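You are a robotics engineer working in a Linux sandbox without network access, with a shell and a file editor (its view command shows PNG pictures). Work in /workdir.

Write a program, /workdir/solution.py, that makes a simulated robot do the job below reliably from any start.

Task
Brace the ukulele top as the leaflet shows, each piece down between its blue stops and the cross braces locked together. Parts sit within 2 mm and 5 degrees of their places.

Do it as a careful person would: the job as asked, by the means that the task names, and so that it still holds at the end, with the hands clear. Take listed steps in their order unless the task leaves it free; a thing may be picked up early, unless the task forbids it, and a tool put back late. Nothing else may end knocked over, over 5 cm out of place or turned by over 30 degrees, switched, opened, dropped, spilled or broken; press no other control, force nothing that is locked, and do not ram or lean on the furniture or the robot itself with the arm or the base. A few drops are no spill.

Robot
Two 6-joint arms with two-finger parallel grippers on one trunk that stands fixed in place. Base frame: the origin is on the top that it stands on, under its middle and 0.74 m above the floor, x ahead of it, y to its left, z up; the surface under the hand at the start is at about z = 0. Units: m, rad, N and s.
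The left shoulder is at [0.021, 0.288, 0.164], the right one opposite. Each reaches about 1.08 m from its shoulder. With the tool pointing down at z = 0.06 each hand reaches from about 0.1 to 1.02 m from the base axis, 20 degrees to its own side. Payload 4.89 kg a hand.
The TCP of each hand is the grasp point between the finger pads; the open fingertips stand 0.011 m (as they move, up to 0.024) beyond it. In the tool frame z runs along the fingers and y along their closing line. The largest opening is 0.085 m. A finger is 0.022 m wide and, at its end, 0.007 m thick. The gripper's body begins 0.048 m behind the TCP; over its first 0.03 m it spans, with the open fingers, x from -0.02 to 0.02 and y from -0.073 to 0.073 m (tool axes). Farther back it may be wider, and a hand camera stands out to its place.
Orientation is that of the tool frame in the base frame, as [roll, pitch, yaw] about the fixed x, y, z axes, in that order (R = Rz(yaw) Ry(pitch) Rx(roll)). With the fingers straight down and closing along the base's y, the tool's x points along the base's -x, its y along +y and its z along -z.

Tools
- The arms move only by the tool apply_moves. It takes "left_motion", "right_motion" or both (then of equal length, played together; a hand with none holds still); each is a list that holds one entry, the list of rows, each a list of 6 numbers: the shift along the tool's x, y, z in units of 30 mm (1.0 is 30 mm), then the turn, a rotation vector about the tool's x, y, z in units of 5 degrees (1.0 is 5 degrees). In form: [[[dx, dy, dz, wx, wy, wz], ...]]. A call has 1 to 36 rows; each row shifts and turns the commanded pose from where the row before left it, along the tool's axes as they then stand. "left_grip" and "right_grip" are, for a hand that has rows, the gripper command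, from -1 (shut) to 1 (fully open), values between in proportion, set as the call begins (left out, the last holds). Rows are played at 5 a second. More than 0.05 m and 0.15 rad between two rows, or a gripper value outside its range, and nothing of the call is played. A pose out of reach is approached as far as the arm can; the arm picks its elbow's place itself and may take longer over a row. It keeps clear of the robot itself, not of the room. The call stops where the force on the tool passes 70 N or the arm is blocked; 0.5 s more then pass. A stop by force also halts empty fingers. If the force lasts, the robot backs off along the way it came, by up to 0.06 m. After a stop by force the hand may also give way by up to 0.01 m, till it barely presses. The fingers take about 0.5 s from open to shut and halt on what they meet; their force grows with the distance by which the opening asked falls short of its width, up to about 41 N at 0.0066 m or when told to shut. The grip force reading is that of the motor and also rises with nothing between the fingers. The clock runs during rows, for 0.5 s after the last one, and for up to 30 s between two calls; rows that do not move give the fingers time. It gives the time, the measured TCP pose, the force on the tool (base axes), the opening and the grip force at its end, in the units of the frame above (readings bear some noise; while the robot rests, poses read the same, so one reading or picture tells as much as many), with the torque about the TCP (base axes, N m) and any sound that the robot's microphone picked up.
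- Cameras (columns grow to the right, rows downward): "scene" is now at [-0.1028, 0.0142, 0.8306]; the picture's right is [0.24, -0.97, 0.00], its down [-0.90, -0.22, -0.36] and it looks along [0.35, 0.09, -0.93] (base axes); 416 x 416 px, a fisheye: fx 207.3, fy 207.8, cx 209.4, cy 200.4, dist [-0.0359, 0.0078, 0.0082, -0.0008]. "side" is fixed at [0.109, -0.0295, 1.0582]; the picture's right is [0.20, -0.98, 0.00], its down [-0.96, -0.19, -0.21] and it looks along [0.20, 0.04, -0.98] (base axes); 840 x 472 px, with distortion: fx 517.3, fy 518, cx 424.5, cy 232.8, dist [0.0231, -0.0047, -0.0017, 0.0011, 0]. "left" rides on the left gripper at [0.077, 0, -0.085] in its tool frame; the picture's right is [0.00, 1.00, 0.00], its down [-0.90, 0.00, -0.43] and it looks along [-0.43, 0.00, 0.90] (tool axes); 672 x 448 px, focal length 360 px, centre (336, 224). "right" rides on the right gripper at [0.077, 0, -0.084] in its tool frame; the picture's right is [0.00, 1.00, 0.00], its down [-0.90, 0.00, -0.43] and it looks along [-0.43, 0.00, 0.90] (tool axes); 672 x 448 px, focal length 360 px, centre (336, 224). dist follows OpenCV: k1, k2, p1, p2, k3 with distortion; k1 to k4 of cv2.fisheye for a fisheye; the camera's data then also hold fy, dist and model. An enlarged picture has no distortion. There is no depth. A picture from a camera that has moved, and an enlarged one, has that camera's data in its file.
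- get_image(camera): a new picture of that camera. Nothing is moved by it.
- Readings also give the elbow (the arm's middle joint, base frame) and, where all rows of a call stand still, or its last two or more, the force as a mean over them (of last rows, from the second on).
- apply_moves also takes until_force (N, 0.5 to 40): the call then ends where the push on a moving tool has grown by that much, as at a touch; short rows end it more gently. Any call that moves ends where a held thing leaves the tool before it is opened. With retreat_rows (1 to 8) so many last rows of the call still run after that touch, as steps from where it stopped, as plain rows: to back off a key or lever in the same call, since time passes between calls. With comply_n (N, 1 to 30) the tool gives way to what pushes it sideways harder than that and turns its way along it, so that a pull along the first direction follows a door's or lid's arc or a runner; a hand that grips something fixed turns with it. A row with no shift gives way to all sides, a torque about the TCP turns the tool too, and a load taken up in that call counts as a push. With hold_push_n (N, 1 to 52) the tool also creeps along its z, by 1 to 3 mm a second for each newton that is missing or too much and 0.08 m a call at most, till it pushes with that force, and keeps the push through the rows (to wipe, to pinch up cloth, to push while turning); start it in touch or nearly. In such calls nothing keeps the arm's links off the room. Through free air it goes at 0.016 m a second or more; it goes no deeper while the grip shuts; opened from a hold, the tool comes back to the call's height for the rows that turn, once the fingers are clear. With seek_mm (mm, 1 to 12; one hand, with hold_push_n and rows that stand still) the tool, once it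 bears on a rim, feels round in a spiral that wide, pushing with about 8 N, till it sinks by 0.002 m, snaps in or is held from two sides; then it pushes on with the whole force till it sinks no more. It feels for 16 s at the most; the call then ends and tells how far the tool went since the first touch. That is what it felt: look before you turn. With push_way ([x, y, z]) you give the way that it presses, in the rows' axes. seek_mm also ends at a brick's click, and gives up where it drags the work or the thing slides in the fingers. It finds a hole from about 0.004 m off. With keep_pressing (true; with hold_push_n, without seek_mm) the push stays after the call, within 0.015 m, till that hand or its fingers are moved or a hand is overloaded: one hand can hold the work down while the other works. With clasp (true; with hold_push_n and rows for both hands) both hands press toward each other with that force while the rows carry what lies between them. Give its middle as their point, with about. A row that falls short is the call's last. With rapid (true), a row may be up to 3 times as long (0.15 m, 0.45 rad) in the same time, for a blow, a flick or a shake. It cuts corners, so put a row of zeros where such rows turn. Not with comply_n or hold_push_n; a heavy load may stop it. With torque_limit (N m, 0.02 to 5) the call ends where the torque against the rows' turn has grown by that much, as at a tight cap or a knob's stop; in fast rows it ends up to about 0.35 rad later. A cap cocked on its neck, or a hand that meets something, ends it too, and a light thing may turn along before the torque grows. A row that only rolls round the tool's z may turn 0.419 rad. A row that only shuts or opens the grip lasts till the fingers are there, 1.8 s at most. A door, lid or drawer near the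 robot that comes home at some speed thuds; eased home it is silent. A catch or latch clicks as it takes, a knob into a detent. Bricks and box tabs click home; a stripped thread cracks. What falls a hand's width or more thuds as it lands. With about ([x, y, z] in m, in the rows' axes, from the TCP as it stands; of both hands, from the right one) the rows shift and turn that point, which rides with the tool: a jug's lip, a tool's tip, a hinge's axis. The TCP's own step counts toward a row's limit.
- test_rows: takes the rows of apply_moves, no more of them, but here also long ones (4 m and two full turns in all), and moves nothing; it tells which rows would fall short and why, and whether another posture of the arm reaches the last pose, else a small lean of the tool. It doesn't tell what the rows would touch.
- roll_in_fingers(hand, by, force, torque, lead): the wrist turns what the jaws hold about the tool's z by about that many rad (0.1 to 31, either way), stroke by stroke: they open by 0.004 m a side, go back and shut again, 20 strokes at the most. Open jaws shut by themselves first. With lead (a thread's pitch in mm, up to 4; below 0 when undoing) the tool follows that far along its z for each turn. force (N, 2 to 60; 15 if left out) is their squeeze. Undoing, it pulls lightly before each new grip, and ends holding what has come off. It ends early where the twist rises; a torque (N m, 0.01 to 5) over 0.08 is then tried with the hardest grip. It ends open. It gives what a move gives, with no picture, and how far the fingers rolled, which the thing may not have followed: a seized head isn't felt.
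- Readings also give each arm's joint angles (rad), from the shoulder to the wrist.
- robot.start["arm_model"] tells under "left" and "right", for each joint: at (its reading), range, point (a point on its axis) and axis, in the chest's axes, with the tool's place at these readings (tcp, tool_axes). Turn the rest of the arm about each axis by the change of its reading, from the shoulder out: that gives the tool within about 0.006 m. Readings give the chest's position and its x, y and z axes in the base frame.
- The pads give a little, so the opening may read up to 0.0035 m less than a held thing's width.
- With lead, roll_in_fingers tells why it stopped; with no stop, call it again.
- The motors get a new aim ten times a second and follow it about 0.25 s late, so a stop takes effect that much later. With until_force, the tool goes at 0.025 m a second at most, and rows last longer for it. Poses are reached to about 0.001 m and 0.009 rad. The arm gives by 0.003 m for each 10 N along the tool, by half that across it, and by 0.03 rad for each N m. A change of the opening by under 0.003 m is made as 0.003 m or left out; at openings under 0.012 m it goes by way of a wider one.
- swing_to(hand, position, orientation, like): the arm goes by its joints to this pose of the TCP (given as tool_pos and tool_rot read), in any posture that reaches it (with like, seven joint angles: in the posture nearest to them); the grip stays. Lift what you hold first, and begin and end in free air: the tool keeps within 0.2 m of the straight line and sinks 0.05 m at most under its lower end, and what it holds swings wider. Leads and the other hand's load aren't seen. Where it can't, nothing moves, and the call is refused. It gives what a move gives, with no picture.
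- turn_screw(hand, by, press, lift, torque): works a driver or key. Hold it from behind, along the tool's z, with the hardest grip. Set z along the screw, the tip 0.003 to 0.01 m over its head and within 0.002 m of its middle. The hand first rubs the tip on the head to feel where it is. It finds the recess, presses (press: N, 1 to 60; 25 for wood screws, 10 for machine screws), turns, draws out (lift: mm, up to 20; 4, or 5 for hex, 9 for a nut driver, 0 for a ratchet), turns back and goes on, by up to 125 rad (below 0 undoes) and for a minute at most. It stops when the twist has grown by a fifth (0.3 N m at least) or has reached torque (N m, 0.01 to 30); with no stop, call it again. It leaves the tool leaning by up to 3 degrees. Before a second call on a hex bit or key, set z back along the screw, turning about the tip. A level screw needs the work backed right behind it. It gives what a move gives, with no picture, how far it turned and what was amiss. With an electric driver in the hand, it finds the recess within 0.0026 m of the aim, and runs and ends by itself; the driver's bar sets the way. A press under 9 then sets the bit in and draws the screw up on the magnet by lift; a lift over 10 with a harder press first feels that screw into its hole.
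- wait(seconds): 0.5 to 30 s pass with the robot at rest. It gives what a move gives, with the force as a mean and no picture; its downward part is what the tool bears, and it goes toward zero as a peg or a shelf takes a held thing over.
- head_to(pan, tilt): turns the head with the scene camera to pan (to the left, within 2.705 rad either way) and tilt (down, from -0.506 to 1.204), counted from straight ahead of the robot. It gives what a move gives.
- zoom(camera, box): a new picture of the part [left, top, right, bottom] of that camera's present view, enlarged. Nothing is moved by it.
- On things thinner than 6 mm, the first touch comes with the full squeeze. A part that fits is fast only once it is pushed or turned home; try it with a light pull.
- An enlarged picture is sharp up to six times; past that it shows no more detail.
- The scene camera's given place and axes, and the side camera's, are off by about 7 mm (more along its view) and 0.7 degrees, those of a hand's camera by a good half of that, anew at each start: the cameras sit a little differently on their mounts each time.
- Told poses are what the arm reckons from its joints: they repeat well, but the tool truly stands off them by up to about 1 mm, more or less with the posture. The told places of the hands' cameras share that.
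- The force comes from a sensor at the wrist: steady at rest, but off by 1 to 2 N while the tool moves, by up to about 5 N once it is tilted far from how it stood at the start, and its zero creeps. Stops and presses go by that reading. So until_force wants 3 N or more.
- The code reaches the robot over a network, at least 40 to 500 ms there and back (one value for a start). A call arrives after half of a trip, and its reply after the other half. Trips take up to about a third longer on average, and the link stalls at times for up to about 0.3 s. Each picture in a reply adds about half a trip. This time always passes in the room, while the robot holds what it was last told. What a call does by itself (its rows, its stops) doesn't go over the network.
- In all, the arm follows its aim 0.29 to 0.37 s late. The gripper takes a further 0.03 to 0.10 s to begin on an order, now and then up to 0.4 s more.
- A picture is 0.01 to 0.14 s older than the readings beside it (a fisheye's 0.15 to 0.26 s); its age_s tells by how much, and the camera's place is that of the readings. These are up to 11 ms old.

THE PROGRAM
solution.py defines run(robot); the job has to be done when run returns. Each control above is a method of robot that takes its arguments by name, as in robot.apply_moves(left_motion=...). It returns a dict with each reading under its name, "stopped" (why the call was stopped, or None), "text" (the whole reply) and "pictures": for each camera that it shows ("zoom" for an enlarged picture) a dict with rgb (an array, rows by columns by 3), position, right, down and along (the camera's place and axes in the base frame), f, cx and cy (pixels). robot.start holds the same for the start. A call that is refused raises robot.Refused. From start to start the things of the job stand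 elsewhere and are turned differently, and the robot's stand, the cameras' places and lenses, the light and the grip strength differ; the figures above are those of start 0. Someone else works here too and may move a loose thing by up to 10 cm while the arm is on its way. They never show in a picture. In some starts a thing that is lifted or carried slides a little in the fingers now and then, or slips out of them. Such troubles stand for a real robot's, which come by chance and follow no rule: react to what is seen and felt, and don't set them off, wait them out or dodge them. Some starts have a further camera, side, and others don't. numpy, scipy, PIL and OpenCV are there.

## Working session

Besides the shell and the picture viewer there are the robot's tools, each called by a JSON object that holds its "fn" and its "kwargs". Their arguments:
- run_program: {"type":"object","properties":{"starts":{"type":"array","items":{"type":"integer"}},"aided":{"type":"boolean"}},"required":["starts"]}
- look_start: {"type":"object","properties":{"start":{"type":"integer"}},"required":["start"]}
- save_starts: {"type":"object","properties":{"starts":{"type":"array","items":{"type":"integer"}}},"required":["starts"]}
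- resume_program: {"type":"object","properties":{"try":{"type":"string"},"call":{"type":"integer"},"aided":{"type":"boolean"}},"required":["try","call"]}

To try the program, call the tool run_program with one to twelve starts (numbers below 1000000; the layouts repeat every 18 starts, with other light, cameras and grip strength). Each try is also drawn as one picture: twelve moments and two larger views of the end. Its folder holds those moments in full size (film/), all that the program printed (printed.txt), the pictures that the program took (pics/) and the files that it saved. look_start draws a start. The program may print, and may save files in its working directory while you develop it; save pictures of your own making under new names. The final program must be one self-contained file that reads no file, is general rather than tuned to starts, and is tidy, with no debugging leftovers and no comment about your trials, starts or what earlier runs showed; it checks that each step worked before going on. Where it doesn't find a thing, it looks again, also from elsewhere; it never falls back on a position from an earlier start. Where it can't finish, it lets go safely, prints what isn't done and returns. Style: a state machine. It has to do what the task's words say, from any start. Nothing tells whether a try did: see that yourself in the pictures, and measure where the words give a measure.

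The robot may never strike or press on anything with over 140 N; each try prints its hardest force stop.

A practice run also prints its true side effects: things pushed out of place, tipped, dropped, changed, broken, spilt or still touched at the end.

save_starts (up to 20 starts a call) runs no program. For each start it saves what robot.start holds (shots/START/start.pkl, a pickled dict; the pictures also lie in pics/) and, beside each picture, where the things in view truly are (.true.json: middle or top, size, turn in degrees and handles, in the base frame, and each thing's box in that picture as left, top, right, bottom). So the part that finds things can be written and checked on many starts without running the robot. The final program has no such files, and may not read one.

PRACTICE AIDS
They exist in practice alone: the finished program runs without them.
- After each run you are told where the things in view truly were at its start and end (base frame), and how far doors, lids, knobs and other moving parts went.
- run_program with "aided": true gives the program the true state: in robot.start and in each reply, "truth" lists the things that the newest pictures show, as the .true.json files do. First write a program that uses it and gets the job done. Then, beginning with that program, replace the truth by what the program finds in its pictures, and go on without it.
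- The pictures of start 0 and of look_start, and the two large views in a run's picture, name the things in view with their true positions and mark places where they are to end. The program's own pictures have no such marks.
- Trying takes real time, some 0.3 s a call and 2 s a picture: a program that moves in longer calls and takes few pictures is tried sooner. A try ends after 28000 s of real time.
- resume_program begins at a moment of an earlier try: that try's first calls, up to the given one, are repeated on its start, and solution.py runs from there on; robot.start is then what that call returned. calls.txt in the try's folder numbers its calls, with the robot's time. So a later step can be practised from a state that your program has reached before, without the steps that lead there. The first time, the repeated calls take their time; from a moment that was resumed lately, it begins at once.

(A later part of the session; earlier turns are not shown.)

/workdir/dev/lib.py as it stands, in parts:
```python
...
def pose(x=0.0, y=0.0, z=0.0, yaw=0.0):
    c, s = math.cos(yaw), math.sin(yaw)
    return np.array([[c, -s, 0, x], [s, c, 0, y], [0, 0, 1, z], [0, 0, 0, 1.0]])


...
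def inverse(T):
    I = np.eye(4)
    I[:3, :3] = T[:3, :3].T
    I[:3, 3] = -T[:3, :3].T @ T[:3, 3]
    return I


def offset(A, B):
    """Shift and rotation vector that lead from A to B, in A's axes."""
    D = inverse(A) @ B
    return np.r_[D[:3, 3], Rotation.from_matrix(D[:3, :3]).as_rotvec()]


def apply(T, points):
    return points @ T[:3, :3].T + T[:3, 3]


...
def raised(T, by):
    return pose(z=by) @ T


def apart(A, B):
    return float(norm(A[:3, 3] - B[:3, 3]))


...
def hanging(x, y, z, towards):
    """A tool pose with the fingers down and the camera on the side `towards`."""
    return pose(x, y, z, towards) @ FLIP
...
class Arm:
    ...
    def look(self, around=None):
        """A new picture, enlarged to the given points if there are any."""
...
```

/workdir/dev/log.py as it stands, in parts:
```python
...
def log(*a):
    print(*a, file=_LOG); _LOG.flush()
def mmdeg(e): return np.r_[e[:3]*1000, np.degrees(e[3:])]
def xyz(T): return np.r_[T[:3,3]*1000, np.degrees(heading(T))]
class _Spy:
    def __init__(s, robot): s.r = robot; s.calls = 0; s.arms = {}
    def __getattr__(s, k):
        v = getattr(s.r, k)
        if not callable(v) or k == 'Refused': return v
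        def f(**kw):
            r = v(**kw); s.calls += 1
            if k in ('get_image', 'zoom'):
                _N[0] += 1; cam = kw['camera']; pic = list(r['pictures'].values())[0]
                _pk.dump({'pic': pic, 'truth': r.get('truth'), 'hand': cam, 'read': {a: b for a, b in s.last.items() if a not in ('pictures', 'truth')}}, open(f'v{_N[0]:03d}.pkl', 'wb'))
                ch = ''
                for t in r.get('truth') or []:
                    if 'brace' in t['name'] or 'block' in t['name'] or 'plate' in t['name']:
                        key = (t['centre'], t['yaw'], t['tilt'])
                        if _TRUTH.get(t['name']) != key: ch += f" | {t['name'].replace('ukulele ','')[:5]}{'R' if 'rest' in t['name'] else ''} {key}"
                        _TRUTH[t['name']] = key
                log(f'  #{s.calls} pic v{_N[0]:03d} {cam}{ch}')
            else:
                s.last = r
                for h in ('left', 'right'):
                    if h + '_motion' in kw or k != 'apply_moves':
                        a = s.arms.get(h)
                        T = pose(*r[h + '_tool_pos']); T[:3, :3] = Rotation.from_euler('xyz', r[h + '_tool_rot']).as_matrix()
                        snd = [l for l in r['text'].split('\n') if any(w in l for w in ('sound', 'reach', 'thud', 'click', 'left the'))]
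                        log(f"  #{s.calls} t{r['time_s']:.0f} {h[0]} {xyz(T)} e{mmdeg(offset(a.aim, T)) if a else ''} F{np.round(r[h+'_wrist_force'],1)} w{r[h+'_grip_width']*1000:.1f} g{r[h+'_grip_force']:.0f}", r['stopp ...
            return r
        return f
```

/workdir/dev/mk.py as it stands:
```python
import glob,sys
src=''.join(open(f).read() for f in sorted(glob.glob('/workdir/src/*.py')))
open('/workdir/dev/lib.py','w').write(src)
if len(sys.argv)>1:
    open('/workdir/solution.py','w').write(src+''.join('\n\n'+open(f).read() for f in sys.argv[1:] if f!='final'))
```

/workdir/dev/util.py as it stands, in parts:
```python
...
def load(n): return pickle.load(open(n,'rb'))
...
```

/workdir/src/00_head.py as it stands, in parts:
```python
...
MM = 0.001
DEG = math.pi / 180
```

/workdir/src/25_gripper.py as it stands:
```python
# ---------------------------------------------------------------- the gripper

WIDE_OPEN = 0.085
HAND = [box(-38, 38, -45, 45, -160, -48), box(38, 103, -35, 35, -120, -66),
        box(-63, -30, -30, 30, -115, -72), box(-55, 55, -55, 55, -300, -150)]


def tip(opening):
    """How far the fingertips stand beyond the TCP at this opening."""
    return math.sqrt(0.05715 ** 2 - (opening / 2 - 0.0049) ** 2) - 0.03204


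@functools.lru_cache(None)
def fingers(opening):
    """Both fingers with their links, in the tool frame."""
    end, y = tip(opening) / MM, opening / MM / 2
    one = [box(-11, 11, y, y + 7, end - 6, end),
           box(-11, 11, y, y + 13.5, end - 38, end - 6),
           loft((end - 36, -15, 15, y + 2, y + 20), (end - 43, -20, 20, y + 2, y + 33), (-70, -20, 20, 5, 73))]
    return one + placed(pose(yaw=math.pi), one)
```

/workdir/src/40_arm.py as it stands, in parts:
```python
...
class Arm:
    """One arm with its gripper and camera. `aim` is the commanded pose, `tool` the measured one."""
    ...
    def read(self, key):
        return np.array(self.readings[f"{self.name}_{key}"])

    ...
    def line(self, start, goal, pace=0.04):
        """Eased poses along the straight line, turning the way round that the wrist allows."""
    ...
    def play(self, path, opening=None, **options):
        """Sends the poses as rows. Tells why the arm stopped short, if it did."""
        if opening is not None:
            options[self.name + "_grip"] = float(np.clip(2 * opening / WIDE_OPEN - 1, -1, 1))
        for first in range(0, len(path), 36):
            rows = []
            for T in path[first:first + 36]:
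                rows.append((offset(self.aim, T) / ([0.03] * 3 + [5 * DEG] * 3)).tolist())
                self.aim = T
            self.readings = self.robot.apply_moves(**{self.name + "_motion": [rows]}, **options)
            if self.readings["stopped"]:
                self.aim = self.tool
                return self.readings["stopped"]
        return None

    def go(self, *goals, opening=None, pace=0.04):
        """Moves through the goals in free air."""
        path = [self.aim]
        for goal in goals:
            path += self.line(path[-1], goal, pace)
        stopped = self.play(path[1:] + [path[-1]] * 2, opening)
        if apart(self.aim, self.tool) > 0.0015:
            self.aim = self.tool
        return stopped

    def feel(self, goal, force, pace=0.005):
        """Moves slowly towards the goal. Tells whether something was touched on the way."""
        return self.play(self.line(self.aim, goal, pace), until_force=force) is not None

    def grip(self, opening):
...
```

View /workdir/view/a.png

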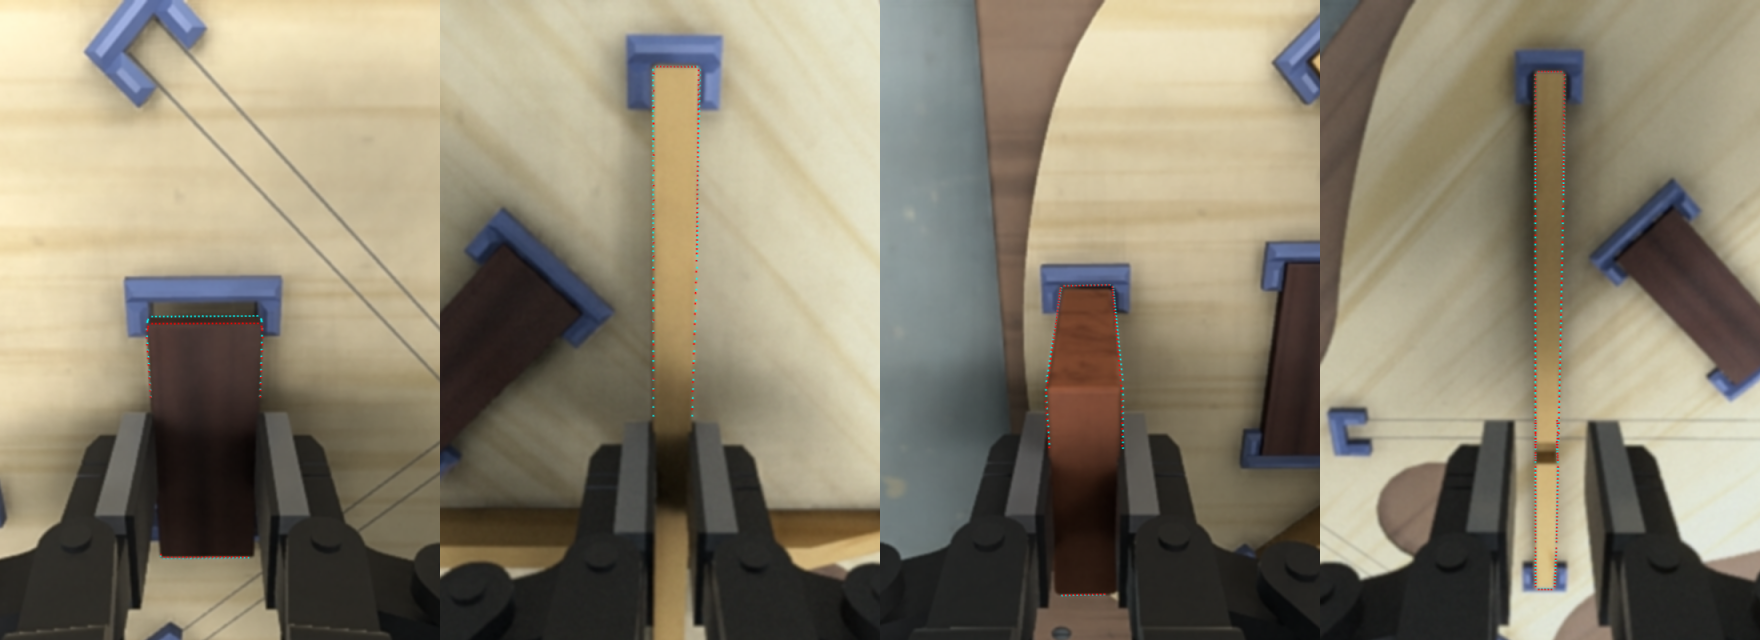

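```bash
cd /workdir && python3 - <<'E'
s=open('src/25_gripper.py').read()
s=s.replace("return math.sqrt(0.05715 ** 2 - (opening / 2 - 0.0049) ** 2) - 0.03204","return 0.92 * math.sqrt(0.05715 ** 2 - (opening / 2 - 0.0049) ** 2) - 0.0286")
open('src/25_gripper.py','w').write(s)
s=open('src/40_arm.py').read()
s=s.replace('''            if self.readings["stopped"]:
                self.aim = self.tool
                return self.readings["stopped"]
        return None
''','''            if self.readings["stopped"] or "out of reach" in self.readings["text"]:
                self.aim = self.tool
                return self.readings["stopped"] or "out of reach"
        return None
''')
s=s.replace('''        stopped = self.play(path[1:] + [path[-1]] * 2, opening)
        if apart(self.aim, self.tool) > 0.0015:
            self.aim = self.tool
        return stopped
''','''        return self.play(path[1:] + [path[-1]] * 2, opening)
''')
s=s.replace('''        return self.play(self.line(self.aim, goal, pace), until_force=force) is not None
''','''        way = goal[:3, 3] - self.aim[:3, 3]
        stopped = self.play(self.line(self.aim, goal, pace), until_force=force)
        if stopped and "row's line" in stopped:
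            self.aim = pose(*way * ((self.aim - goal)[:3, 3] @ way) / (way @ way)) @ goal
        return stopped is not None
''')
open('src/40_arm.py','w').write(s)
s=open('dev/log.py').read()
s=s.replace("r['stopped'] or '', *snd)","(r['stopped'] or '')[:60].replace('stopped in ',''), *[x[:150] for x in snd])")
s=s.replace("""log(f"  #{s.calls} t{r['time_s']:.0f} {h[0]} {xyz(T)} e{mmdeg(offset(a.aim, T)) if a else ''} F{np.round(r[h+'_wrist_force'],1)}""","""log(f"  #{s.calls} t{r['time_s']:.0f} {h[0]} {f1(xyz(T))} e{f1(mmdeg(offset(a.aim, T))) if a else ''} F{f1(r[h+'_wrist_force'])}""")
s=s.replace("class _Spy:","def f1(v): return '['+' '.join(f'{x:.1f}' for x in v)+']'\nclass _Spy:")
s+='''
def _resume(robot, k=0):
    st = _pk.load(open(f'/workdir/shots/{k}/start.pkl', 'rb'))
    class Fake: start = st
    arms = []
    for n, s in (('left', 1), ('right', -1)):
        a = Arm(Fake, n, s); a.robot = robot; a.readings = robot.start; a.aim = a.tool; arms.append(a)
    robot.arms = {a.name: a for a in arms}; robot.last = robot.start
    return arms
'''
open('dev/log.py','w').write(s)
E
cat > dev/x1.py <<'E'
def run(robot):
    robot = _Spy(robot); L, R = _resume(robot); a = L
    Z = hanging(0.3181, -0.1261, 0.0816, 179.5 * DEG)
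    for dx, dy in ((1.6, 0), (0, 1.6), (-1.5, -1.5)):
        for mode in ('comply', 'push', 'seek'):
            log('---', dx, dy, mode)
            T = pose(dx * MM, dy * MM) @ Z
            a.go(raised(T, 0.012), pace=0.005)
            a.feel(raised(T, -0.003), 6, 0.002)
            if mode == 'comply': a.play([a.aim] * 8, hold_push_n=10, comply_n=1)
            if mode == 'push': a.feel(raised(T, -0.006), 20, 0.002)
            if mode == 'seek': a.play([a.aim] * 3, hold_push_n=10, seek_mm=3); log(a.readings['text'][:330].replace('\n',' '))
            a.aim = a.tool if mode != 'push' else a.aim
            a.go(raised(a.aim, 0.012), pace=0.005)
E
python3 dev/mk.py dev/log.py dev/x1.py
```

```text
(no output)
```

{"fn": "resume_program", "kwargs": {"try": "008_start0", "call": 126, "aided": true}}

```text
start 0: the program ran to its end; ended at 381 s after 36 calls; force stops 0; side effects: uk tail is still touched; picture: runs/009_start0/film.png
truly, at the start (base frame, m): lower cross brace middle [0.279, -0.179, 0.008], turned -3.0 degrees; upper cross brace middle [0.25, -0.283, 0.008], turned -17.0 degrees; straight brace middle [0.514, -0.248, 0.008], turned -68.0 degrees; bridge plate middle [0.327, 0.303, 0.012], turned -84.0 degrees; ukulele neck block middle [0.226, 0.274, 0.026], turned 115.0 degrees; ukulele end block middle [0.417, 0.282, 0.029], turned -70.0 degrees; leaflet middle [0.582, 0.081, 0.133], turned -88.0 degrees; bridge plate rest middle [0.327, 0.303, 0.005], turned -84.0 degrees; wing nut middle [0.368, -0.39, 0.009], turned -54.0 degrees; wing nut middle [0.318, -0.39, 0.009], turned -66.0 degrees
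truly, at the end (base frame, m): lower cross brace middle [0.334, 0.0, 0.029], turned -45.0 degrees; upper cross brace middle [0.302, 0.0, 0.029], turned -135.0 degrees; straight brace middle [0.324, 0.107, 0.031], turned -177.0 degrees; bridge plate middle [0.318, -0.058, 0.023], turned 0.0 degrees; ukulele neck block middle [0.226, 0.274, 0.026], turned 115.0 degrees; ukulele end block middle [0.318, -0.126, 0.061], turned 0.0 degrees; wing nut middle [0.318, -0.39, 0.009], turned -66.0 degrees; wing nut middle [0.268, -0.39, 0.009], turned -78.0 degrees; wing nut middle [0.368, -0.39, 0.009], turned -54.0 degrees; leaflet middle [0.582, 0.081, 0.133], turned -88.0 degrees; truss rod middle [0.415, -0.62, 0.017], turned -90.0 degrees; drilled fretboard middle [0.478, -0.62, 0.015], turned -90.0 degrees; fretboard rest middle [0.453, -0.62, 0.006], turned -90.0 degrees; bridge plate rest middle [0.327, 0.303, 0.005], turned -84.0 degrees
```

```bash
cd /workdir && cat $(ls -d runs/* | tail -1)/log.txt | cut -c1-330
```

```text
--- 1.6 0 comply
  #1 t297 l [319.5 -126.3 93.4 179.6] e[0.2 -0.2 0.2 -0.2 0.1 -0.1] F[-0.1 0.0 -0.4] w14.0 g41 
  #2 t299 l [319.0 -126.5 85.8 179.6] e[0.7 -0.4 -7.2 -0.2 0.1 -0.1] F[-0.6 0.0 0.8] w14.0 g41 row 8 (left hand): the force on the tool changed 
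  #3 t301 l [318.8 -125.5 81.3 179.6] e[0.9 0.6 4.5 -0.1 0.0 -0.1] F[-1.6 1.5 10.3] w14.0 g41 
  #4 t303 l [318.1 -125.9 89.3 179.6] e[0.7 -0.4 4.0 -0.0 -0.1 -0.0] F[0.1 0.1 -0.8] w14.0 g41 
--- 1.6 0 push
  #5 t305 l [319.4 -126.5 90.2 179.6] e[0.3 -0.4 3.4 -0.1 -0.1 -0.1] F[0.1 0.4 -0.4] w14.0 g40 
  #6 t307 l [318.8 -126.7 86.0 179.6] e[0.9 -0.6 -7.4 -0.1 -0.1 -0.1] F[-0.6 0.1 1.1] w14.0 g41 row 6 (left hand): the force on the tool changed 
  #7 t309 l [319.0 -126.6 81.0 179.6] e[0.7 -0.5 -5.4 0.0 -0.1 -0.1] F[-0.6 0.0 2.0] w14.0 g40 row 8 (left hand): the force on the tool changed 
  #8 t311 l [318.9 -126.4 92.4 179.6] e[0.8 -0.3 0.6 -0.1 -0.1 -0.1] F[-0.2 0.0 -0.7] w14.0 g41 
--- 1.6 0 seek
  #9 t313 l [319.0 -126.5 93.3 179.6] e[0.7 -0.4 0.3 -0.1 -0.1 -0.1] F[0.0 0.1 -0.8] w14.0 g41 
  #10 t316 l [318.9 -126.5 81.2 179.6] e[0.8 -0.4 -2.6 -0.1 -0.1 -0.1] F[0.0 -0.2 1.0] w14.0 g41 row 10 (left hand): the force on the tool changed
  #11 t323 l [316.9 -126.1 81.3 -178.9] e[2.8 -0.0 -0.1 0.0 -1.2 -1.6] F[1.0 0.3 0.8] w14.0 g41 row 3 (left hand): it sank and bears again, or is
time_s: 322.6 left_tool_pos: [0.3169, -0.1261, 0.0813] left_tool_rot: [3.142, 0.021, -3.122] left_wrist_force: [1.0, 0.3, 0.8] left_mean force: [-0.99, 0.69, 7.69] left_ft_torque: [-0.01, 0.01, -0.01] left_grip_width: 0.014 left_grip_force: 41.2 left_joint angles: [0.915, 0.412, 0.0, 1.791, 2.215, 1.587, 0.934] left_elbow: [0.15
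  #12 t325 l [316.5 -126.1 93.2 -178.8] e[0.4 0.0 0.1 -0.0 -0.0 -0.1] F[0.2 0.1 -0.5] w14.0 g40 
--- 0 1.6 comply
  #13 t326 l [318.3 -124.5 94.1 179.6] e[-0.2 0.0 -0.5 -0.2 0.0 -0.1] F[-0.2 0.1 -0.4] w14.0 g41 
  #14 t329 l [318.2 -125.6 84.6 179.7] e[-0.1 -1.1 -6.0 0.1 -0.0 -0.2] F[0.2 -1.6 -0.7] w14.0 g41 row 9 (left hand): the force on the tool changed 
  #15 t331 l [317.9 -125.9 80.8 179.7] e[0.2 -1.4 3.8 -0.1 -0.3 -0.2] F[1.5 -1.0 9.5] w14.0 g41 
  #16 t333 l [317.8 -124.8 88.9 179.7] e[0.1 1.1 3.9 -0.4 0.6 0.0] F[0.1 0.2 -0.2] w14.0 g41 
--- 0 1.6 push
  #17 t335 l [317.5 -123.9 89.6 179.2] e[0.6 0.6 4.0 -0.5 0.3 0.3] F[0.1 -0.1 -0.6] w14.0 g41 
  #18 t336 l [317.4 -123.7 87.0 179.2] e[0.7 0.8 -8.4 -0.5 0.3 0.3] F[-0.2 -0.5 0.7] w14.0 g41 row 5 (left hand): the force on the tool changed 
  #19 t339 l [317.5 -124.7 86.7 179.2] e[0.6 -0.2 -11.1 -0.5 0.3 0.3] F[0.4 -0.6 1.4] w14.0 g41 row 7 (left hand): the force on the tool changed 
  #20 t341 l [317.3 -124.1 98.6 179.2] e[0.8 0.4 0.1 -0.5 0.3 0.3] F[0.1 0.0 -1.0] w14.0 g41 
--- 0 1.6 seek
  #21 t343 l [317.3 -124.2 93.6 179.2] e[0.8 0.3 0.0 -0.5 0.3 0.3] F[-0.2 0.0 -0.2] w14.0 g41 
  #22 t345 l [317.3 -123.9 87.0 179.2] e[0.8 0.6 -8.4 -0.5 0.3 0.3] F[-0.2 0.0 1.2] w14.0 g41 row 7 (left hand): the force on the tool changed 
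  #23 t350 l [318.0 -125.4 81.0 -180.0] e[0.1 -0.9 6.0 0.8 -0.0 -0.5] F[-0.4 0.2 1.9] w14.0 g41 row 3 (left hand): it sank and bears again, or is
time_s: 350.5 left_tool_pos: [0.318, -0.1254, 0.081] left_tool_rot: [-3.127, 0.0, -3.141] left_wrist_force: [-0.4, 0.2, 1.9] left_mean force: [0.75, -1.43, 7.15] left_ft_torque: [-0.04, -0.01, 0.03] left_grip_width: 0.014 left_grip_force: 41.1 left_joint angles: [0.901, 0.41, 0.0, 1.794, 2.215, 1.562, 0.902] left_elbow: [0.16, 0
  #24 t353 l [317.9 -124.8 92.4 -179.9] e[0.1 0.6 0.6 0.0 -0.0 -0.1] F[0.1 0.2 -0.7] w14.0 g41 
--- -1.5 -1.5 comply
  #25 t354 l [316.6 -127.1 93.0 179.6] e[0.0 0.5 0.6 0.3 0.2 -0.1] F[0.2 0.3 -0.2] w14.0 g41 
  #26 t356 l [317.1 -127.1 85.8 179.6] e[-0.5 0.5 -7.2 0.2 0.1 -0.1] F[0.6 0.6 1.2] w14.0 g42 row 8 (left hand): the force on the tool changed 
  #27 t359 l [317.8 -125.9 81.3 179.8] e[-1.2 1.7 4.5 -0.3 -0.1 -0.3] F[2.3 -0.2 0.6] w14.0 g41 
  #28 t361 l [317.0 -126.2 93.0 179.8] e[0.8 -0.3 0.3 0.1 0.2 0.0] F[-0.3 -0.3 -0.6] w14.0 g41 
--- -1.5 -1.5 push
  #29 t363 l [316.3 -127.2 92.8 179.3] e[0.3 0.4 0.8 -0.2 0.1 0.2] F[0.1 -0.1 -0.6] w14.0 g41 
  #30 t365 l [315.7 -127.5 86.8 179.3] e[0.9 0.1 -8.2 0.2 0.1 0.2] F[-0.3 -0.1 1.3] w14.0 g41 row 8 (left hand): the force on the tool changed 
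  #31 t367 l [316.2 -127.6 86.5 179.3] e[0.4 -0.0 -10.9 0.2 0.3 0.2] F[0.2 0.1 0.9] w14.0 g40 row 8 (left hand): the force on the tool changed 
  #32 t369 l [316.1 -127.5 98.2 179.4] e[0.5 0.1 0.3 0.1 0.4 0.1] F[-0.2 0.0 -0.8] w14.0 g41 
--- -1.5 -1.5 seek
  #33 t371 l [316.3 -127.5 93.3 179.4] e[0.3 0.1 0.3 0.1 0.4 0.1] F[-0.2 0.0 -0.1] w14.0 g41 
  #34 t373 l [316.3 -127.3 86.5 179.4] e[0.3 0.3 -7.9 0.1 0.4 0.1] F[-0.1 0.0 1.3] w14.0 g41 row 8 (left hand): the force on the tool changed 
  #35 t378 l [317.8 -126.7 80.8 179.5] e[-1.2 0.9 5.7 -0.3 -0.3 -0.0] F[0.2 -0.1 1.5] w14.0 g41 row 3 (left hand): it sank and bears again, or is
time_s: 378.4 left_tool_pos: [0.3178, -0.1267, 0.0808] left_tool_rot: [3.136, 0.005, 3.133] left_wrist_force: [0.2, -0.1, 1.5] left_mean force: [-0.57, 1.29, 7.47] left_ft_torque: [-0.03, 0.01, 0.03] left_grip_width: 0.014 left_grip_force: 40.7 left_joint angles: [0.909, 0.417, 0.0, 1.78, 2.197, 1.578, 0.901] left_elbow: [0.1599
  #36 t381 l [318.0 -126.7 92.6 179.5] e[-0.2 0.0 0.2 0.0 0.0 -0.0] F[-0.2 -0.1 -0.6] w14.0 g41 
```

```bash
cd /workdir && cat > dev/x2.py <<'E'
def run(robot):
    robot = _Spy(robot); L, R = _resume(robot); a = R
    def test(a, *goals):
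        path = [a.tool]
        for g in goals: path += a.line(path[-1], g, 0.1)[2::3] + [g]
        rows = [(offset(p, q) / ([0.03] * 3 + [5 * DEG] * 3)).tolist() for p, q in zip(path, path[1:])]
        return robot.r.test_rows(**{a.name + '_motion': [rows]})
    for x, y, h in ((0.267, -0.287, -17), (0.267, -0.287, 163), (0.3, -0.287, -17), (0.2, -0.25, 0)):
        r = test(a, hanging(x, y, 0.2, h * DEG), hanging(x, y, 0.026, h * DEG)); log(x, y, h, {k: v for k, v in r.items() if k != 'truth'})
    for z in (0.026, 0.055):
      for rad in (0.2, 0.22, 0.24, 0.26, 0.28):
        out = ''
        for az in (20, 60):
          for h in (0, 90, 180, 270):
            x, y = 0.06 + rad * math.cos(az * DEG), -0.42 + rad * math.sin(az * DEG)
            r = test(a, hanging(x, y, 0.2, (h + 20) * DEG), hanging(x, y, z, (h + 20) * DEG)); out += 'x' if 'short' in r['text'] and 'body' in r['text'] else '.'
          out += ' '
        log(z, rad, out)
    Z = hanging(0.2887, -0.0127, 0.0527, -134.8 * DEG)
    for dx, dy in ((1.4, 0), (0, 1.4), (-1.3, -1.3)):
        for mode in ('comply', 'seek'):
            log('---', dx, dy, mode)
            T = Z @ pose(dx * MM, dy * MM)
            a.aim = a.tool; a.go(raised(T, 0.018), pace=0.005); a.aim = a.tool; a.go(raised(T, 0.012), pace=0.005); a.aim = a.tool
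            a.feel(raised(T, -0.003), 6, 0.002)
            if mode == 'comply': a.play([a.aim] * 8, hold_push_n=10, comply_n=1)
            if mode == 'seek': a.play([a.aim] * 3, hold_push_n=10, seek_mm=2.5); log(a.readings['stopped'])
            a.look()
    a.aim = a.tool; a.go(raised(a.aim, 0.012), pace=0.005)
E
python3 dev/mk.py dev/log.py dev/x2.py
```

```text
(no output)
```

{"fn": "resume_program", "kwargs": {"try": "008_start0", "call": 83, "aided": true}}

```text
start 0: the program ran to its end; ended at 291 s after 115 calls; force stops 0; side effects: uk upper is still touched; picture: runs/010_start0/film.png
truly, at the start (base frame, m): lower cross brace middle [0.279, -0.179, 0.008], turned -3.0 degrees; upper cross brace middle [0.25, -0.283, 0.008], turned -17.0 degrees; straight brace middle [0.514, -0.248, 0.008], turned -68.0 degrees; bridge plate middle [0.327, 0.303, 0.012], turned -84.0 degrees; ukulele neck block middle [0.226, 0.274, 0.026], turned 115.0 degrees; ukulele end block middle [0.417, 0.282, 0.029], turned -70.0 degrees; leaflet middle [0.582, 0.081, 0.133], turned -88.0 degrees; bridge plate rest middle [0.327, 0.303, 0.005], turned -84.0 degrees; wing nut middle [0.368, -0.39, 0.009], turned -54.0 degrees; wing nut middle [0.318, -0.39, 0.009], turned -66.0 degrees
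truly, at the end (base frame, m): lower cross brace middle [0.333, -0.003, 0.029], turned -45.0 degrees; upper cross brace middle [0.302, -0.001, 0.046], turned -135.0 degrees; straight brace middle [0.514, -0.248, 0.008], turned -68.0 degrees; bridge plate middle [0.318, -0.058, 0.023], turned 0.0 degrees; ukulele neck block middle [0.226, 0.274, 0.026], turned 115.0 degrees; ukulele end block middle [0.417, 0.282, 0.029], turned -70.0 degrees; leaflet middle [0.582, 0.081, 0.133], turned -88.0 degrees; bridge plate rest middle [0.327, 0.303, 0.005], turned -84.0 degrees; wing nut middle [0.268, -0.39, 0.009], turned -78.0 degrees; wing nut middle [0.318, -0.39, 0.009], turned -66.0 degrees; wing nut middle [0.368, -0.39, 0.009], turned -54.0 degrees; scrap tray middle [0.203, 0.47, 0.015], turned -90.0 degrees; leaflet middle [0.397, 0.72, 0.133], turned -90.0 degrees; crank thumb nut middle [0.096, 0.66, 0.106], turned -90.0 degrees
```

```bash
cd /workdir && cat $(ls -d runs/* | tail -1)/log.txt | cut -c1-420 | sed 's/(right hand): the force on the tool changed//; s/w8.0 g4.//'
```

```text
0.267 -0.287 -17 {'stopped': None, 'text': "right hand would fall short: row 9 (row 9: the arm would meet the robot's body; short by 0.01 m and 0.0 rad; no clear posture reaches the last pose from here; it does with the tool turned by [0.244, -0.07, 0.0] rad about the base axes)", 'right hand would fall short': "row 9 (row 9: the arm would meet the robot's body; short by 0.01 m and 0.0 rad; no clear posture reaches t
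0.267 -0.287 163 {'stopped': None, 'text': "right hand would fall short: row 6 (row 6: the arm would meet the robot's body; short by 0.01 m and 0.0 rad; no clear posture reaches the last pose from here; it does with the tool turned by [-0.244, 0.07, 0.0] rad about the base axes)", 'right hand would fall short': "row 6 (row 6: the arm would meet the robot's body; short by 0.01 m and 0.0 rad; no clear posture reaches t
0.3 -0.287 -17 {'stopped': None, 'text': 'every row is in reach', 'every row is in reach': '', 'pictures': {}}
0.2 -0.25 0 {'stopped': None, 'text': "right hand would fall short: row 9, 10 (row 9: the arm would meet the robot's body; short by 0.008 m and 0.0 rad; no clear posture reaches the last pose from here; it does with the tool turned by [0.0, -0.262, 0.0] rad about the base axes)", 'right hand would fall short': "row 9, 10 (row 9: the arm would meet the robot's body; short by 0.008 m and 0.0 rad; no clear posture reach
0.026 0.2 xxxx .xxx 
0.026 0.22 xxxx xxxx 
0.026 0.24 xxxx xxxx 
0.026 0.26 .... .... 
0.026 0.28 .... .... 
0.055 0.2 xxxx .xxx 
0.055 0.22 xxxx xxxx 
0.055 0.24 .... .... 
0.055 0.26 .... .... 
0.055 0.28 .... .... 
--- 1.4 0 comply
  #1 t215 r [287.7 -13.0 70.9 -135.1] e[-0.5 0.5 -0.2 -0.1 -0.3 0.3] F[-0.1 0.1 0.5]  
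  #2 t217 r [287.5 -14.1 64.8 -134.8] e[0.4 -0.1 -0.1 0.2 -0.0 -0.0] F[-0.5 0.1 0.3]  
  #3 t219 r [288.5 -13.2 60.2 -134.8] e[-0.9 -0.2 -10.5 0.2 -0.2 0.0] F[0.3 -0.3 1.9]  row 7 
  #4 t222 r [287.6 -13.8 57.9 -134.8] e[-0.1 0.1 2.3 0.1 -1.3 0.0] F[0.3 1.7 8.1]  
  #5 pic v001 right | lower ([0.335, 0.0, 0.029], -45.0, 5) | upper ([0.301, -0.001, 0.034], -135.0, 4) | strai ([0.514, -0.248, 0.008], -68.0, 0) | bridg ([0.318, -0.058, 0.023], 0.0, 0) | neck  ([0.226, 0.274, 0.026], 115.0, 0) | end b ([0.417, 0.282, 0.029], -70.0, 0) | bridgR ([0.327, 0.303, 0.005], -84.0, 0)
--- 1.4 0 seek
  #6 t224 r [287.7 -14.4 66.7 -134.9] e[0.5 -0.5 4.0 -0.2 -0.0 0.1] F[-0.5 0.0 0.1]  
  #7 t225 r [287.5 -13.7 64.9 -134.9] e[0.2 0.1 -0.2 0.3 0.2 0.1] F[-0.7 0.0 0.3]  
  #8 t228 r [287.7 -12.8 58.6 -134.7] e[-0.6 0.6 -8.9 -0.1 -0.4 -0.1] F[-0.3 -0.2 0.1]  row 8 
  #9 t234 r [288.7 -11.4 52.5 -134.9] e[-2.4 0.8 6.1 0.2 1.3 0.1] F[-1.1 -1.0 2.3]  row 3 (right hand): it sank and bears again, or i
stopped in row 3 (right hand): it sank and bears again, or is held from two sides; the commanded pose is now the measured one
  #10 pic v002 right | lower ([0.334, 0.0, 0.029], -45.0, 0) | upper ([0.302, 0.0, 0.029], -135.0, 0)
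--- 0 1.4 comply
  #11 t237 r [287.9 -11.9 70.3 -134.9] e[-0.0 -0.3 0.4 -0.1 -0.3 0.1] F[-0.2 0.2 -0.4]  
  #12 t239 r [287.9 -12.1 65.2 -134.9] e[0.1 -0.4 -0.5 -0.1 -0.3 0.1] F[-0.4 0.1 0.0]  
  #13 t241 r [288.3 -11.8 59.6 -134.9] e[-0.4 -0.5 -9.9 0.1 0.4 0.1] F[-0.7 -0.1 1.6]  row 7 
  #14 t243 r [288.0 -11.8 58.3 -134.8] e[-0.2 -0.0 1.3 0.1 -0.8 0.0] F[-1.2 -0.2 8.4]  
  #15 pic v003 right | lower ([0.334, 0.0, 0.028], -45.0, 1) | upper ([0.302, 0.001, 0.035], -135.0, 2)
--- 0 1.4 seek
  #16 t245 r [287.5 -12.4 67.2 -134.4] e[0.6 -0.3 3.5 -0.1 0.3 -0.4] F[-0.7 -0.3 -0.2]  
  #17 t247 r [287.4 -11.8 64.5 -134.9] e[0.3 0.2 0.2 -0.1 0.3 0.1] F[-0.8 -0.7 -0.2]  
  #18 t249 r [287.9 -11.8 58.9 -134.8] e[-0.1 -0.2 -9.2 0.2 -0.2 0.0] F[-0.1 -0.4 1.4]  row 7 
  #19 t267 r [288.7 -12.1 51.7 -135.1] e[-0.6 -1.1 7.2 -0.5 -0.3 0.3] F[-5.2 -0.7 7.9]  
None
  #20 pic v004 right | lower ([0.334, 0.0, 0.029], -45.0, 0) | upper ([0.302, 0.0, 0.029], -135.0, 0)
--- -1.3 -1.3 comply
  #21 t270 r [291.3 -12.4 67.8 -135.0] e[-0.7 -0.3 2.9 0.3 0.2 0.2] F[-0.3 -0.2 -0.1]  
  #22 t271 r [291.1 -13.2 65.0 -135.0] e[-0.0 -0.8 -0.3 -0.2 -0.1 0.2] F[-0.3 0.2 0.2]  
  #23 t273 r [291.8 -12.7 62.7 -135.0] e[-0.9 -0.9 -13.0 -0.1 -0.6 0.2] F[-0.7 0.0 1.3]  row 5 
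  #24 t275 r [291.5 -13.2 60.8 -134.6] e[-0.3 -0.4 1.9 -0.1 -1.7 -0.2] F[-2.4 -0.6 9.9]  
  #25 pic v005 right | lower ([0.336, 0.001, 0.031], -46.0, 3) | upper ([0.305, 0.0, 0.039], -135.0, 2)
--- -1.3 -1.3 seek
  #26 t277 r [290.1 -12.3 67.6 -135.0] e[0.0 0.6 3.1 -0.3 0.1 0.2] F[-0.6 -0.1 -0.1]  
  #27 t279 r [289.3 -13.1 64.8 -134.8] e[1.2 0.6 -0.1 0.2 0.1 0.0] F[-1.5 0.5 0.0]  
  #28 t281 r [289.8 -13.0 59.9 -134.6] e[0.7 0.3 -10.2 0.1 -0.3 -0.2] F[-1.6 -0.6 1.2]  row 7 
  #29 t289 r [289.0 -13.3 55.6 -134.9] e[0.7 0.3 4.3 -0.3 -0.9 0.1] F[-1.6 0.0 1.2]  row 3 (right hand): it sank and bears again, or i
stopped in row 3 (right hand): it sank and bears again, or is held from two sides; the commanded pose is now the measured one
  #30 pic v006 right | lower ([0.333, -0.002, 0.029], -45.0, 47) | upper ([0.302, -0.001, 0.034], -135.0, 3)
  #31 t291 r [289.1 -13.4 67.7 -134.8] e[-0.0 -0.1 -0.1 0.1 0.1 -0.1] F[-1.0 -0.1 -0.4]  
```

```bash
cd /workdir && cat > dev/x3.py <<'E'
def run(robot):
    robot = _Spy(robot); L, R = _resume(robot); a = R
    out = open('x.txt', 'w')
    def E(): return mmdeg(offset(a.aim, a.tool))
    def show(name, L):
        L = np.array(L); print(name, file=out)
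        for k in (0, 1, 2, 3, 4, 5): print('   ', 'xyzRPY'[k], f1(L[:, k]), file=out)
    Z = hanging(0.2887, -0.0127, 0.12, -134.8 * DEG)
    a.go(Z)
    l = []
    for i in range(8): a.go(raised(Z, 0.01), pace=0.005); l.append(E()); a.go(Z, pace=0.005); l.append(E())
    show('updown', l); l = []
    for i in range(12): a.play([raised(a.aim, -0.0015)] * 2); l.append(E())
    show('steps1.5', l); l = []
    for i in range(8): a.play([a.aim] * 2); l.append(E())
    show('still', l); l = []
    for i in range(6): a.go(Z, pace=0.005); l.append(E()); a.feel(raised(Z, -0.012), 5, 0.002); l.append(E())
    show('go/feel', l); l = []
    for i in range(12): a.play([a.aim @ pose(0.0003)] * 2); l.append(E())
    show('x0.3', l); l = []
    for i in range(12): a.play([a.aim @ pose(0.0003, 0, 0.0012)] * 2); l.append(E())
    show('x0.3+z1.2', l); l = []
    for i in range(8): a.play([raised(a.aim, 0.003), a.aim, a.aim]); l.append(E())
    show('bob', l); l = []
    for i in range(8): a.play([a.aim @ pose(yaw=0.2 * DEG)] * 2); l.append(E())
    show('yaw0.2', l); l = []
E
python3 dev/mk.py dev/log.py dev/x3.py
```

```text
(no output)
```

{"fn": "resume_program", "kwargs": {"try": "008_start0", "call": 83}}

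```text
start 0: the program ran to its end; ended at 340 s after 89 calls; force stops 0; side effects: uk upper is still touched; picture: runs/011_start0/film.png
truly, at the start (base frame, m): lower cross brace middle [0.279, -0.179, 0.008], turned -3.0 degrees; upper cross brace middle [0.25, -0.283, 0.008], turned -17.0 degrees; straight brace middle [0.514, -0.248, 0.008], turned -68.0 degrees; bridge plate middle [0.327, 0.303, 0.012], turned -84.0 degrees; ukulele neck block middle [0.226, 0.274, 0.026], turned 115.0 degrees; ukulele end block middle [0.417, 0.282, 0.029], turned -70.0 degrees; leaflet middle [0.582, 0.081, 0.133], turned -88.0 degrees; bridge plate rest middle [0.327, 0.303, 0.005], turned -84.0 degrees; wing nut middle [0.368, -0.39, 0.009], turned -54.0 degrees; wing nut middle [0.318, -0.39, 0.009], turned -66.0 degrees
truly, at the end (base frame, m): lower cross brace middle [0.334, 0.0, 0.029], turned -45.0 degrees; upper cross brace middle [0.297, -0.006, 0.065], turned -137.0 degrees; straight brace middle [0.514, -0.248, 0.008], turned -68.0 degrees; bridge plate middle [0.318, -0.058, 0.023], turned 0.0 degrees; ukulele neck block middle [0.226, 0.274, 0.026], turned 115.0 degrees; ukulele end block middle [0.417, 0.282, 0.029], turned -70.0 degrees; leaflet middle [0.582, 0.081, 0.133], turned -88.0 degrees; bridge plate rest middle [0.327, 0.303, 0.005], turned -84.0 degrees; scrap tray middle [0.203, 0.47, 0.015], turned -90.0 degrees; leaflet middle [0.397, 0.72, 0.133], turned -90.0 degrees; strap thumb nut middle [0.096, 0.602, 0.069], turned -90.0 degrees; crank thumb nut middle [0.096, 0.66, 0.106], turned -90.0 degrees
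```

```bash
cd /workdir && cat $(ls -d runs/* | tail -1)/x.txt
```

```text
updown
    x [0.4 0.4 0.5 0.2 0.3 0.5 0.5 0.4 0.1 0.5 0.1 0.4 0.3 0.3 0.2 0.3]
    y [0.4 0.4 0.4 0.2 0.3 0.2 0.2 0.4 0.4 0.2 0.3 0.4 0.4 0.6 0.4 0.4]
    z [0.1 -0.7 -0.3 0.0 -0.1 -0.4 0.2 -0.1 0.2 -0.8 -0.5 -0.6 -0.5 -0.7 0.1 -0.6]
    R [-0.1 -0.1 -0.1 -0.1 -0.1 -0.1 -0.1 -0.1 -0.1 -0.1 -0.1 -0.1 -0.1 -0.1 -0.1 -0.1]
    P [-0.3 -0.3 -0.3 -0.3 -0.3 -0.3 -0.3 -0.2 -0.3 -0.3 -0.3 -0.3 -0.3 -0.3 -0.3 -0.3]
    Y [0.3 0.3 0.3 0.3 0.3 0.3 0.3 0.3 0.3 0.3 0.3 0.3 0.3 0.3 0.3 0.3]
steps1.5
    x [0.1 0.1 0.1 0.2 -0.1 0.1 -0.0 -0.1 -0.1 0.4 0.1 -0.0]
    y [0.4 0.3 0.4 0.5 0.2 0.5 0.1 0.4 0.5 0.4 0.6 0.4]
    z [0.0 -0.5 -0.1 -0.8 -0.0 -0.6 -0.1 -0.4 -0.1 -0.5 -0.0 -0.4]
    R [-0.1 -0.1 -0.1 -0.1 -0.1 -0.1 -0.1 -0.1 -0.1 -0.1 -0.1 -0.1]
    P [-0.3 -0.3 -0.3 -0.3 -0.3 -0.3 -0.3 -0.3 -0.3 -0.3 -0.3 -0.3]
    Y [0.3 0.3 0.3 0.3 0.3 0.3 0.3 0.3 0.3 0.3 0.3 0.3]
still
    x [-0.0 -0.0 -0.0 -0.0 -0.0 -0.0 -0.0 -0.0]
    y [0.4 0.4 0.4 0.4 0.4 0.4 0.4 0.4]
    z [-0.5 -0.5 -0.5 -0.5 -0.5 -0.5 -0.5 -0.5]
    R [-0.1 -0.1 -0.1 -0.1 -0.1 -0.1 -0.1 -0.1]
    P [-0.3 -0.3 -0.3 -0.3 -0.3 -0.3 -0.3 -0.3]
    Y [0.3 0.3 0.3 0.3 0.3 0.3 0.3 0.3]
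go/feel
    x [0.4 0.4 0.4 0.1 0.4 0.1 0.1 0.1 0.6 0.3 0.5 0.3]
    y [0.5 0.5 0.5 0.4 0.6 0.5 0.5 0.5 0.2 0.1 0.1 0.3]
    z [-0.7 -0.8 0.0 -0.6 -0.3 -0.7 0.0 -0.5 -0.2 -0.4 -0.2 -0.7]
    R [-0.1 -0.1 -0.1 -0.1 -0.1 -0.1 -0.1 -0.1 -0.1 -0.1 -0.1 -0.1]
    P [-0.3 -0.3 -0.3 -0.3 -0.3 -0.3 -0.3 -0.3 -0.3 -0.3 -0.3 -0.3]
    Y [0.3 0.3 0.3 0.3 0.3 0.3 0.3 0.3 0.3 0.3 0.3 0.3]
x0.3
    x [-0.0 0.4 0.8 0.5 0.2 0.3 -0.0 -0.3 1.0 0.7 0.4 0.1]
    y [0.3 0.7 -0.1 -0.1 -0.1 0.1 0.1 0.1 -0.1 -0.1 -0.1 -0.1]
    z [-0.8 -0.4 -0.3 -0.3 -0.3 -0.4 -0.4 -0.4 -0.2 -0.2 -0.2 -0.2]
    R [-0.1 -0.1 -0.1 -0.1 -0.1 -0.1 -0.1 -0.1 -0.1 -0.1 -0.1 -0.1]
    P [-0.3 -0.3 -0.3 -0.3 -0.3 -0.3 -0.3 -0.3 -0.3 -0.3 -0.3 -0.3]
    Y [0.3 0.3 0.3 0.3 0.3 0.3 0.3 0.3 0.3 0.3 0.3 0.3]
x0.3+z1.2
    x [0.5 0.1 -0.1 0.0 0.5 0.1 -0.1 0.5 0.2 -0.2 -0.0 0.4]
    y [0.4 0.4 0.4 -0.4 -0.1 -0.1 -0.1 0.3 0.3 0.6 -0.0 0.5]
    z [-0.3 -0.4 -0.7 -0.5 -0.2 -0.2 -0.3 -0.6 -0.7 -0.6 -0.2 -0.2]
    R [-0.1 -0.1 -0.1 -0.1 -0.1 -0.1 -0.1 -0.1 -0.1 -0.1 -0.1 -0.1]
    P [-0.3 -0.3 -0.3 -0.3 -0.3 -0.3 -0.3 -0.3 -0.3 -0.3 -0.3 -0.3]
    Y [0.3 0.3 0.3 0.3 0.3 0.3 0.3 0.3 0.3 0.3 0.3 0.3]
bob
    x [0.4 0.4 0.4 0.5 0.5 0.5 0.6 0.2]
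    y [0.5 0.5 0.5 0.5 0.5 0.5 0.6 0.3]
    z [0.1 -0.3 -0.7 -0.4 0.0 -0.6 -0.3 -0.2]
    R [-0.1 -0.1 -0.1 -0.1 -0.1 -0.1 -0.1 -0.1]
    P [-0.3 -0.3 -0.3 -0.3 -0.3 -0.3 -0.3 -0.3]
    Y [0.3 0.3 0.3 0.3 0.3 0.3 0.3 0.3]
yaw0.2
    x [0.2 0.2 0.2 0.2 0.2 0.2 0.2 0.1]
    y [0.3 0.3 0.3 0.3 0.3 0.3 0.3 0.2]
    z [-0.2 -0.1 -0.1 -0.1 -0.1 -0.1 0.0 0.0]
    R [-0.1 -0.1 -0.1 -0.1 -0.1 -0.1 -0.1 -0.1]
    P [-0.3 -0.3 -0.3 -0.3 -0.3 -0.3 -0.3 -0.3]
    Y [0.1 0.4 0.2 0.0 0.3 0.1 0.4 0.2]
```

```bash
cd /workdir && ls runs/011_start0/film; tail -2 runs/011_start0/log.txt; python3 -c "
import cv2
a=cv2.imread('runs/011_start0/film.png'); cv2.imwrite('view/a.png',a[600:,640:])"; grep -n "w[0-7]\.[0-9] \|w8.[1-9]" runs/011_start0/log.txt | head -3
```

```text
00_202s.png
01_213s.png
02_226s.png
03_239s.png
04_252s.png
05_266s.png
06_266s.png
07_282s.png
08_297s.png
09_313s.png
10_331s.png
11_340s.png
  #88 t339 r [283.3 -17.7 93.6 -136.6] e[0.2 0.3 0.0 -0.1 -0.3 0.4] F[-0.4 -0.4 -0.4] w8.0 g41 
  #89 t340 r [283.4 -17.7 93.6 -136.6] e[0.1 0.2 0.0 -0.1 -0.3 0.2] F[-0.4 -0.3 0.2] w8.0 g41 
```

View /workdir/view/a.png

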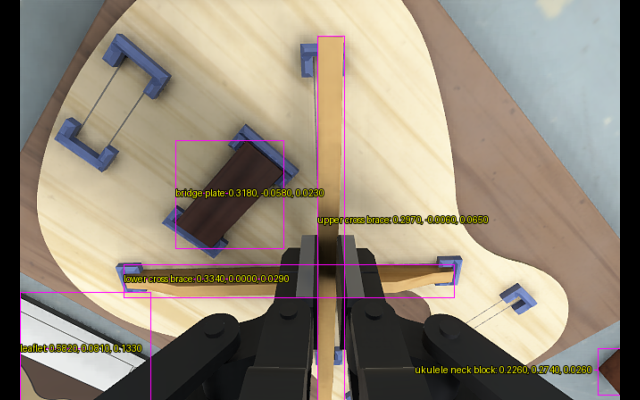

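```bash
cd /workdir && cat > dev/x4.py <<'E'
def run(robot):
    robot = _Spy(robot); L, R = _resume(robot); a = R
    out = open('x.txt', 'w')
    def T(tag):
        r = robot.r.get_image(camera='right'); t = [t for t in r['truth'] if t['name'].startswith('upper')]
        if t: t = t[0]; print(tag, round(a.readings['time_s']), f1(apply(inverse(a.tool), np.array(t['centre'])) * 1000), t['tilt'], t['size'], t['foot_top_z'], a.opening, file=out)
    Z = hanging(0.2887, -0.0127, 0.1, -134.8 * DEG)
    T('0'); a.go(Z); T('go')
    for i in range(4): a.readings = robot.wait(seconds=10); T('wait')
    for i in range(6):
        for k in range(3): a.go(raised(Z, 0.01), Z, pace=0.005)
        T('bob')
    for i in range(12):
        a.go(pose(0, -0.2 * (1 - i % 2)) @ Z, pace=0.02); T('carry')
E
python3 dev/mk.py dev/log.py dev/x4.py
```

```text
(no output)
```

{"fn": "resume_program", "kwargs": {"try": "008_start0", "call": 83, "aided": true}}

```text
start 0: the program ran to its end; ended at 342 s after 59 calls; force stops 0; side effects: none; picture: runs/012_start0/film.png
truly, at the start (base frame, m): lower cross brace middle [0.279, -0.179, 0.008], turned -3.0 degrees; upper cross brace middle [0.25, -0.283, 0.008], turned -17.0 degrees; straight brace middle [0.514, -0.248, 0.008], turned -68.0 degrees; bridge plate middle [0.327, 0.303, 0.012], turned -84.0 degrees; ukulele neck block middle [0.226, 0.274, 0.026], turned 115.0 degrees; ukulele end block middle [0.417, 0.282, 0.029], turned -70.0 degrees; leaflet middle [0.582, 0.081, 0.133], turned -88.0 degrees; bridge plate rest middle [0.327, 0.303, 0.005], turned -84.0 degrees; wing nut middle [0.368, -0.39, 0.009], turned -54.0 degrees; wing nut middle [0.318, -0.39, 0.009], turned -66.0 degrees
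truly, at the end (base frame, m): lower cross brace middle [0.334, 0.0, 0.029], turned -45.0 degrees; upper cross brace middle [0.329, -0.051, 0.036], turned -133.0 degrees; straight brace middle [0.514, -0.248, 0.008], turned -68.0 degrees; bridge plate middle [0.318, -0.058, 0.023], turned 0.0 degrees; ukulele neck block middle [0.226, 0.274, 0.026], turned 115.0 degrees; ukulele end block middle [0.417, 0.282, 0.029], turned -70.0 degrees; leaflet middle [0.582, 0.081, 0.133], turned -88.0 degrees; bridge plate rest middle [0.327, 0.303, 0.005], turned -84.0 degrees; scrap tray middle [0.203, 0.47, 0.015], turned -90.0 degrees; leaflet middle [0.397, 0.72, 0.133], turned -90.0 degrees; strap thumb nut middle [0.096, 0.602, 0.069], turned -90.0 degrees; crank thumb nut middle [0.096, 0.66, 0.106], turned -90.0 degrees
```

```bash
cd /workdir && cat $(ls -d runs/* | tail -1)/x.txt
```

```text
0 207 [-18.0 -1.1 23.9] 0 [0.194, 0.008, 0.016] [0.036, 0.053] 0.008
go 209 [-18.0 -1.1 24.4] 1 [0.194, 0.008, 0.016] [0.067, 0.085] 0.008
wait 220 [-18.0 -1.1 24.4] 1 [0.194, 0.008, 0.016] [0.067, 0.085] 0.008
wait 230 [-18.0 -1.1 24.4] 1 [0.194, 0.008, 0.016] [0.067, 0.085] 0.008
wait 241 [-18.0 -1.1 24.4] 1 [0.194, 0.008, 0.016] [0.067, 0.085] 0.008
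wait 252 [-18.0 -1.1 24.4] 1 [0.194, 0.008, 0.016] [0.067, 0.085] 0.008
bob 260 [-18.3 -0.6 24.6] 1 [0.194, 0.008, 0.016] [0.067, 0.085] 0.008
bob 268 [-18.3 -0.7 24.5] 1 [0.194, 0.008, 0.016] [0.067, 0.085] 0.008
bob 277 [-18.3 -0.3 24.5] 1 [0.194, 0.008, 0.016] [0.067, 0.085] 0.008
bob 285 [-18.3 -0.6 24.4] 1 [0.194, 0.008, 0.016] [0.067, 0.085] 0.008
bob 293 [-18.0 -0.7 25.5] 0 [0.194, 0.008, 0.016] [0.066, 0.083] 0.008
bob 302 [-18.2 -0.8 25.6] 0 [0.194, 0.008, 0.016] [0.067, 0.083] 0.008
carry 305 [-17.7 -1.1 26.1] 0 [0.194, 0.008, 0.016] [0.066, 0.083] 0.008
carry 309 [-17.6 -0.4 27.6] 1 [0.194, 0.008, 0.016] [0.064, 0.083] 0.008
carry 312 [-17.7 -1.2 26.9] 1 [0.194, 0.008, 0.016] [0.063, 0.082] 0.008
carry 316 [-17.6 -1.1 27.5] 1 [0.194, 0.008, 0.016] [0.063, 0.083] 0.008
carry 320 [-17.9 -0.0 26.9] 1 [0.194, 0.008, 0.016] [0.063, 0.083] 0.008
carry 323 [-17.8 -1.0 29.5] 3 [0.194, 0.008, 0.016] [0.058, 0.083] 0.008
carry 327 [-17.1 -0.4 30.4] 3 [0.194, 0.008, 0.016] [0.058, 0.083] 0.008
carry 331 [-17.4 -0.3 29.5] 3 [0.194, 0.008, 0.016] [0.058, 0.084] 0.008
carry 334 [-17.3 -0.3 29.8] 3 [0.194, 0.008, 0.016] [0.057, 0.083] 0.008
carry 338 [-18.2 -0.7 30.1] 3 [0.194, 0.008, 0.016] [0.057, 0.083] 0.008
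carry 339 [-47.7 -9.6 64.4] 90 [0.194, 0.008, 0.016] [0.02, 0.052] 0.0
carry 342 [-1.1 -55.7 64.5] 90 [0.194, 0.008, 0.016] [0.02, 0.052] 0.0
```

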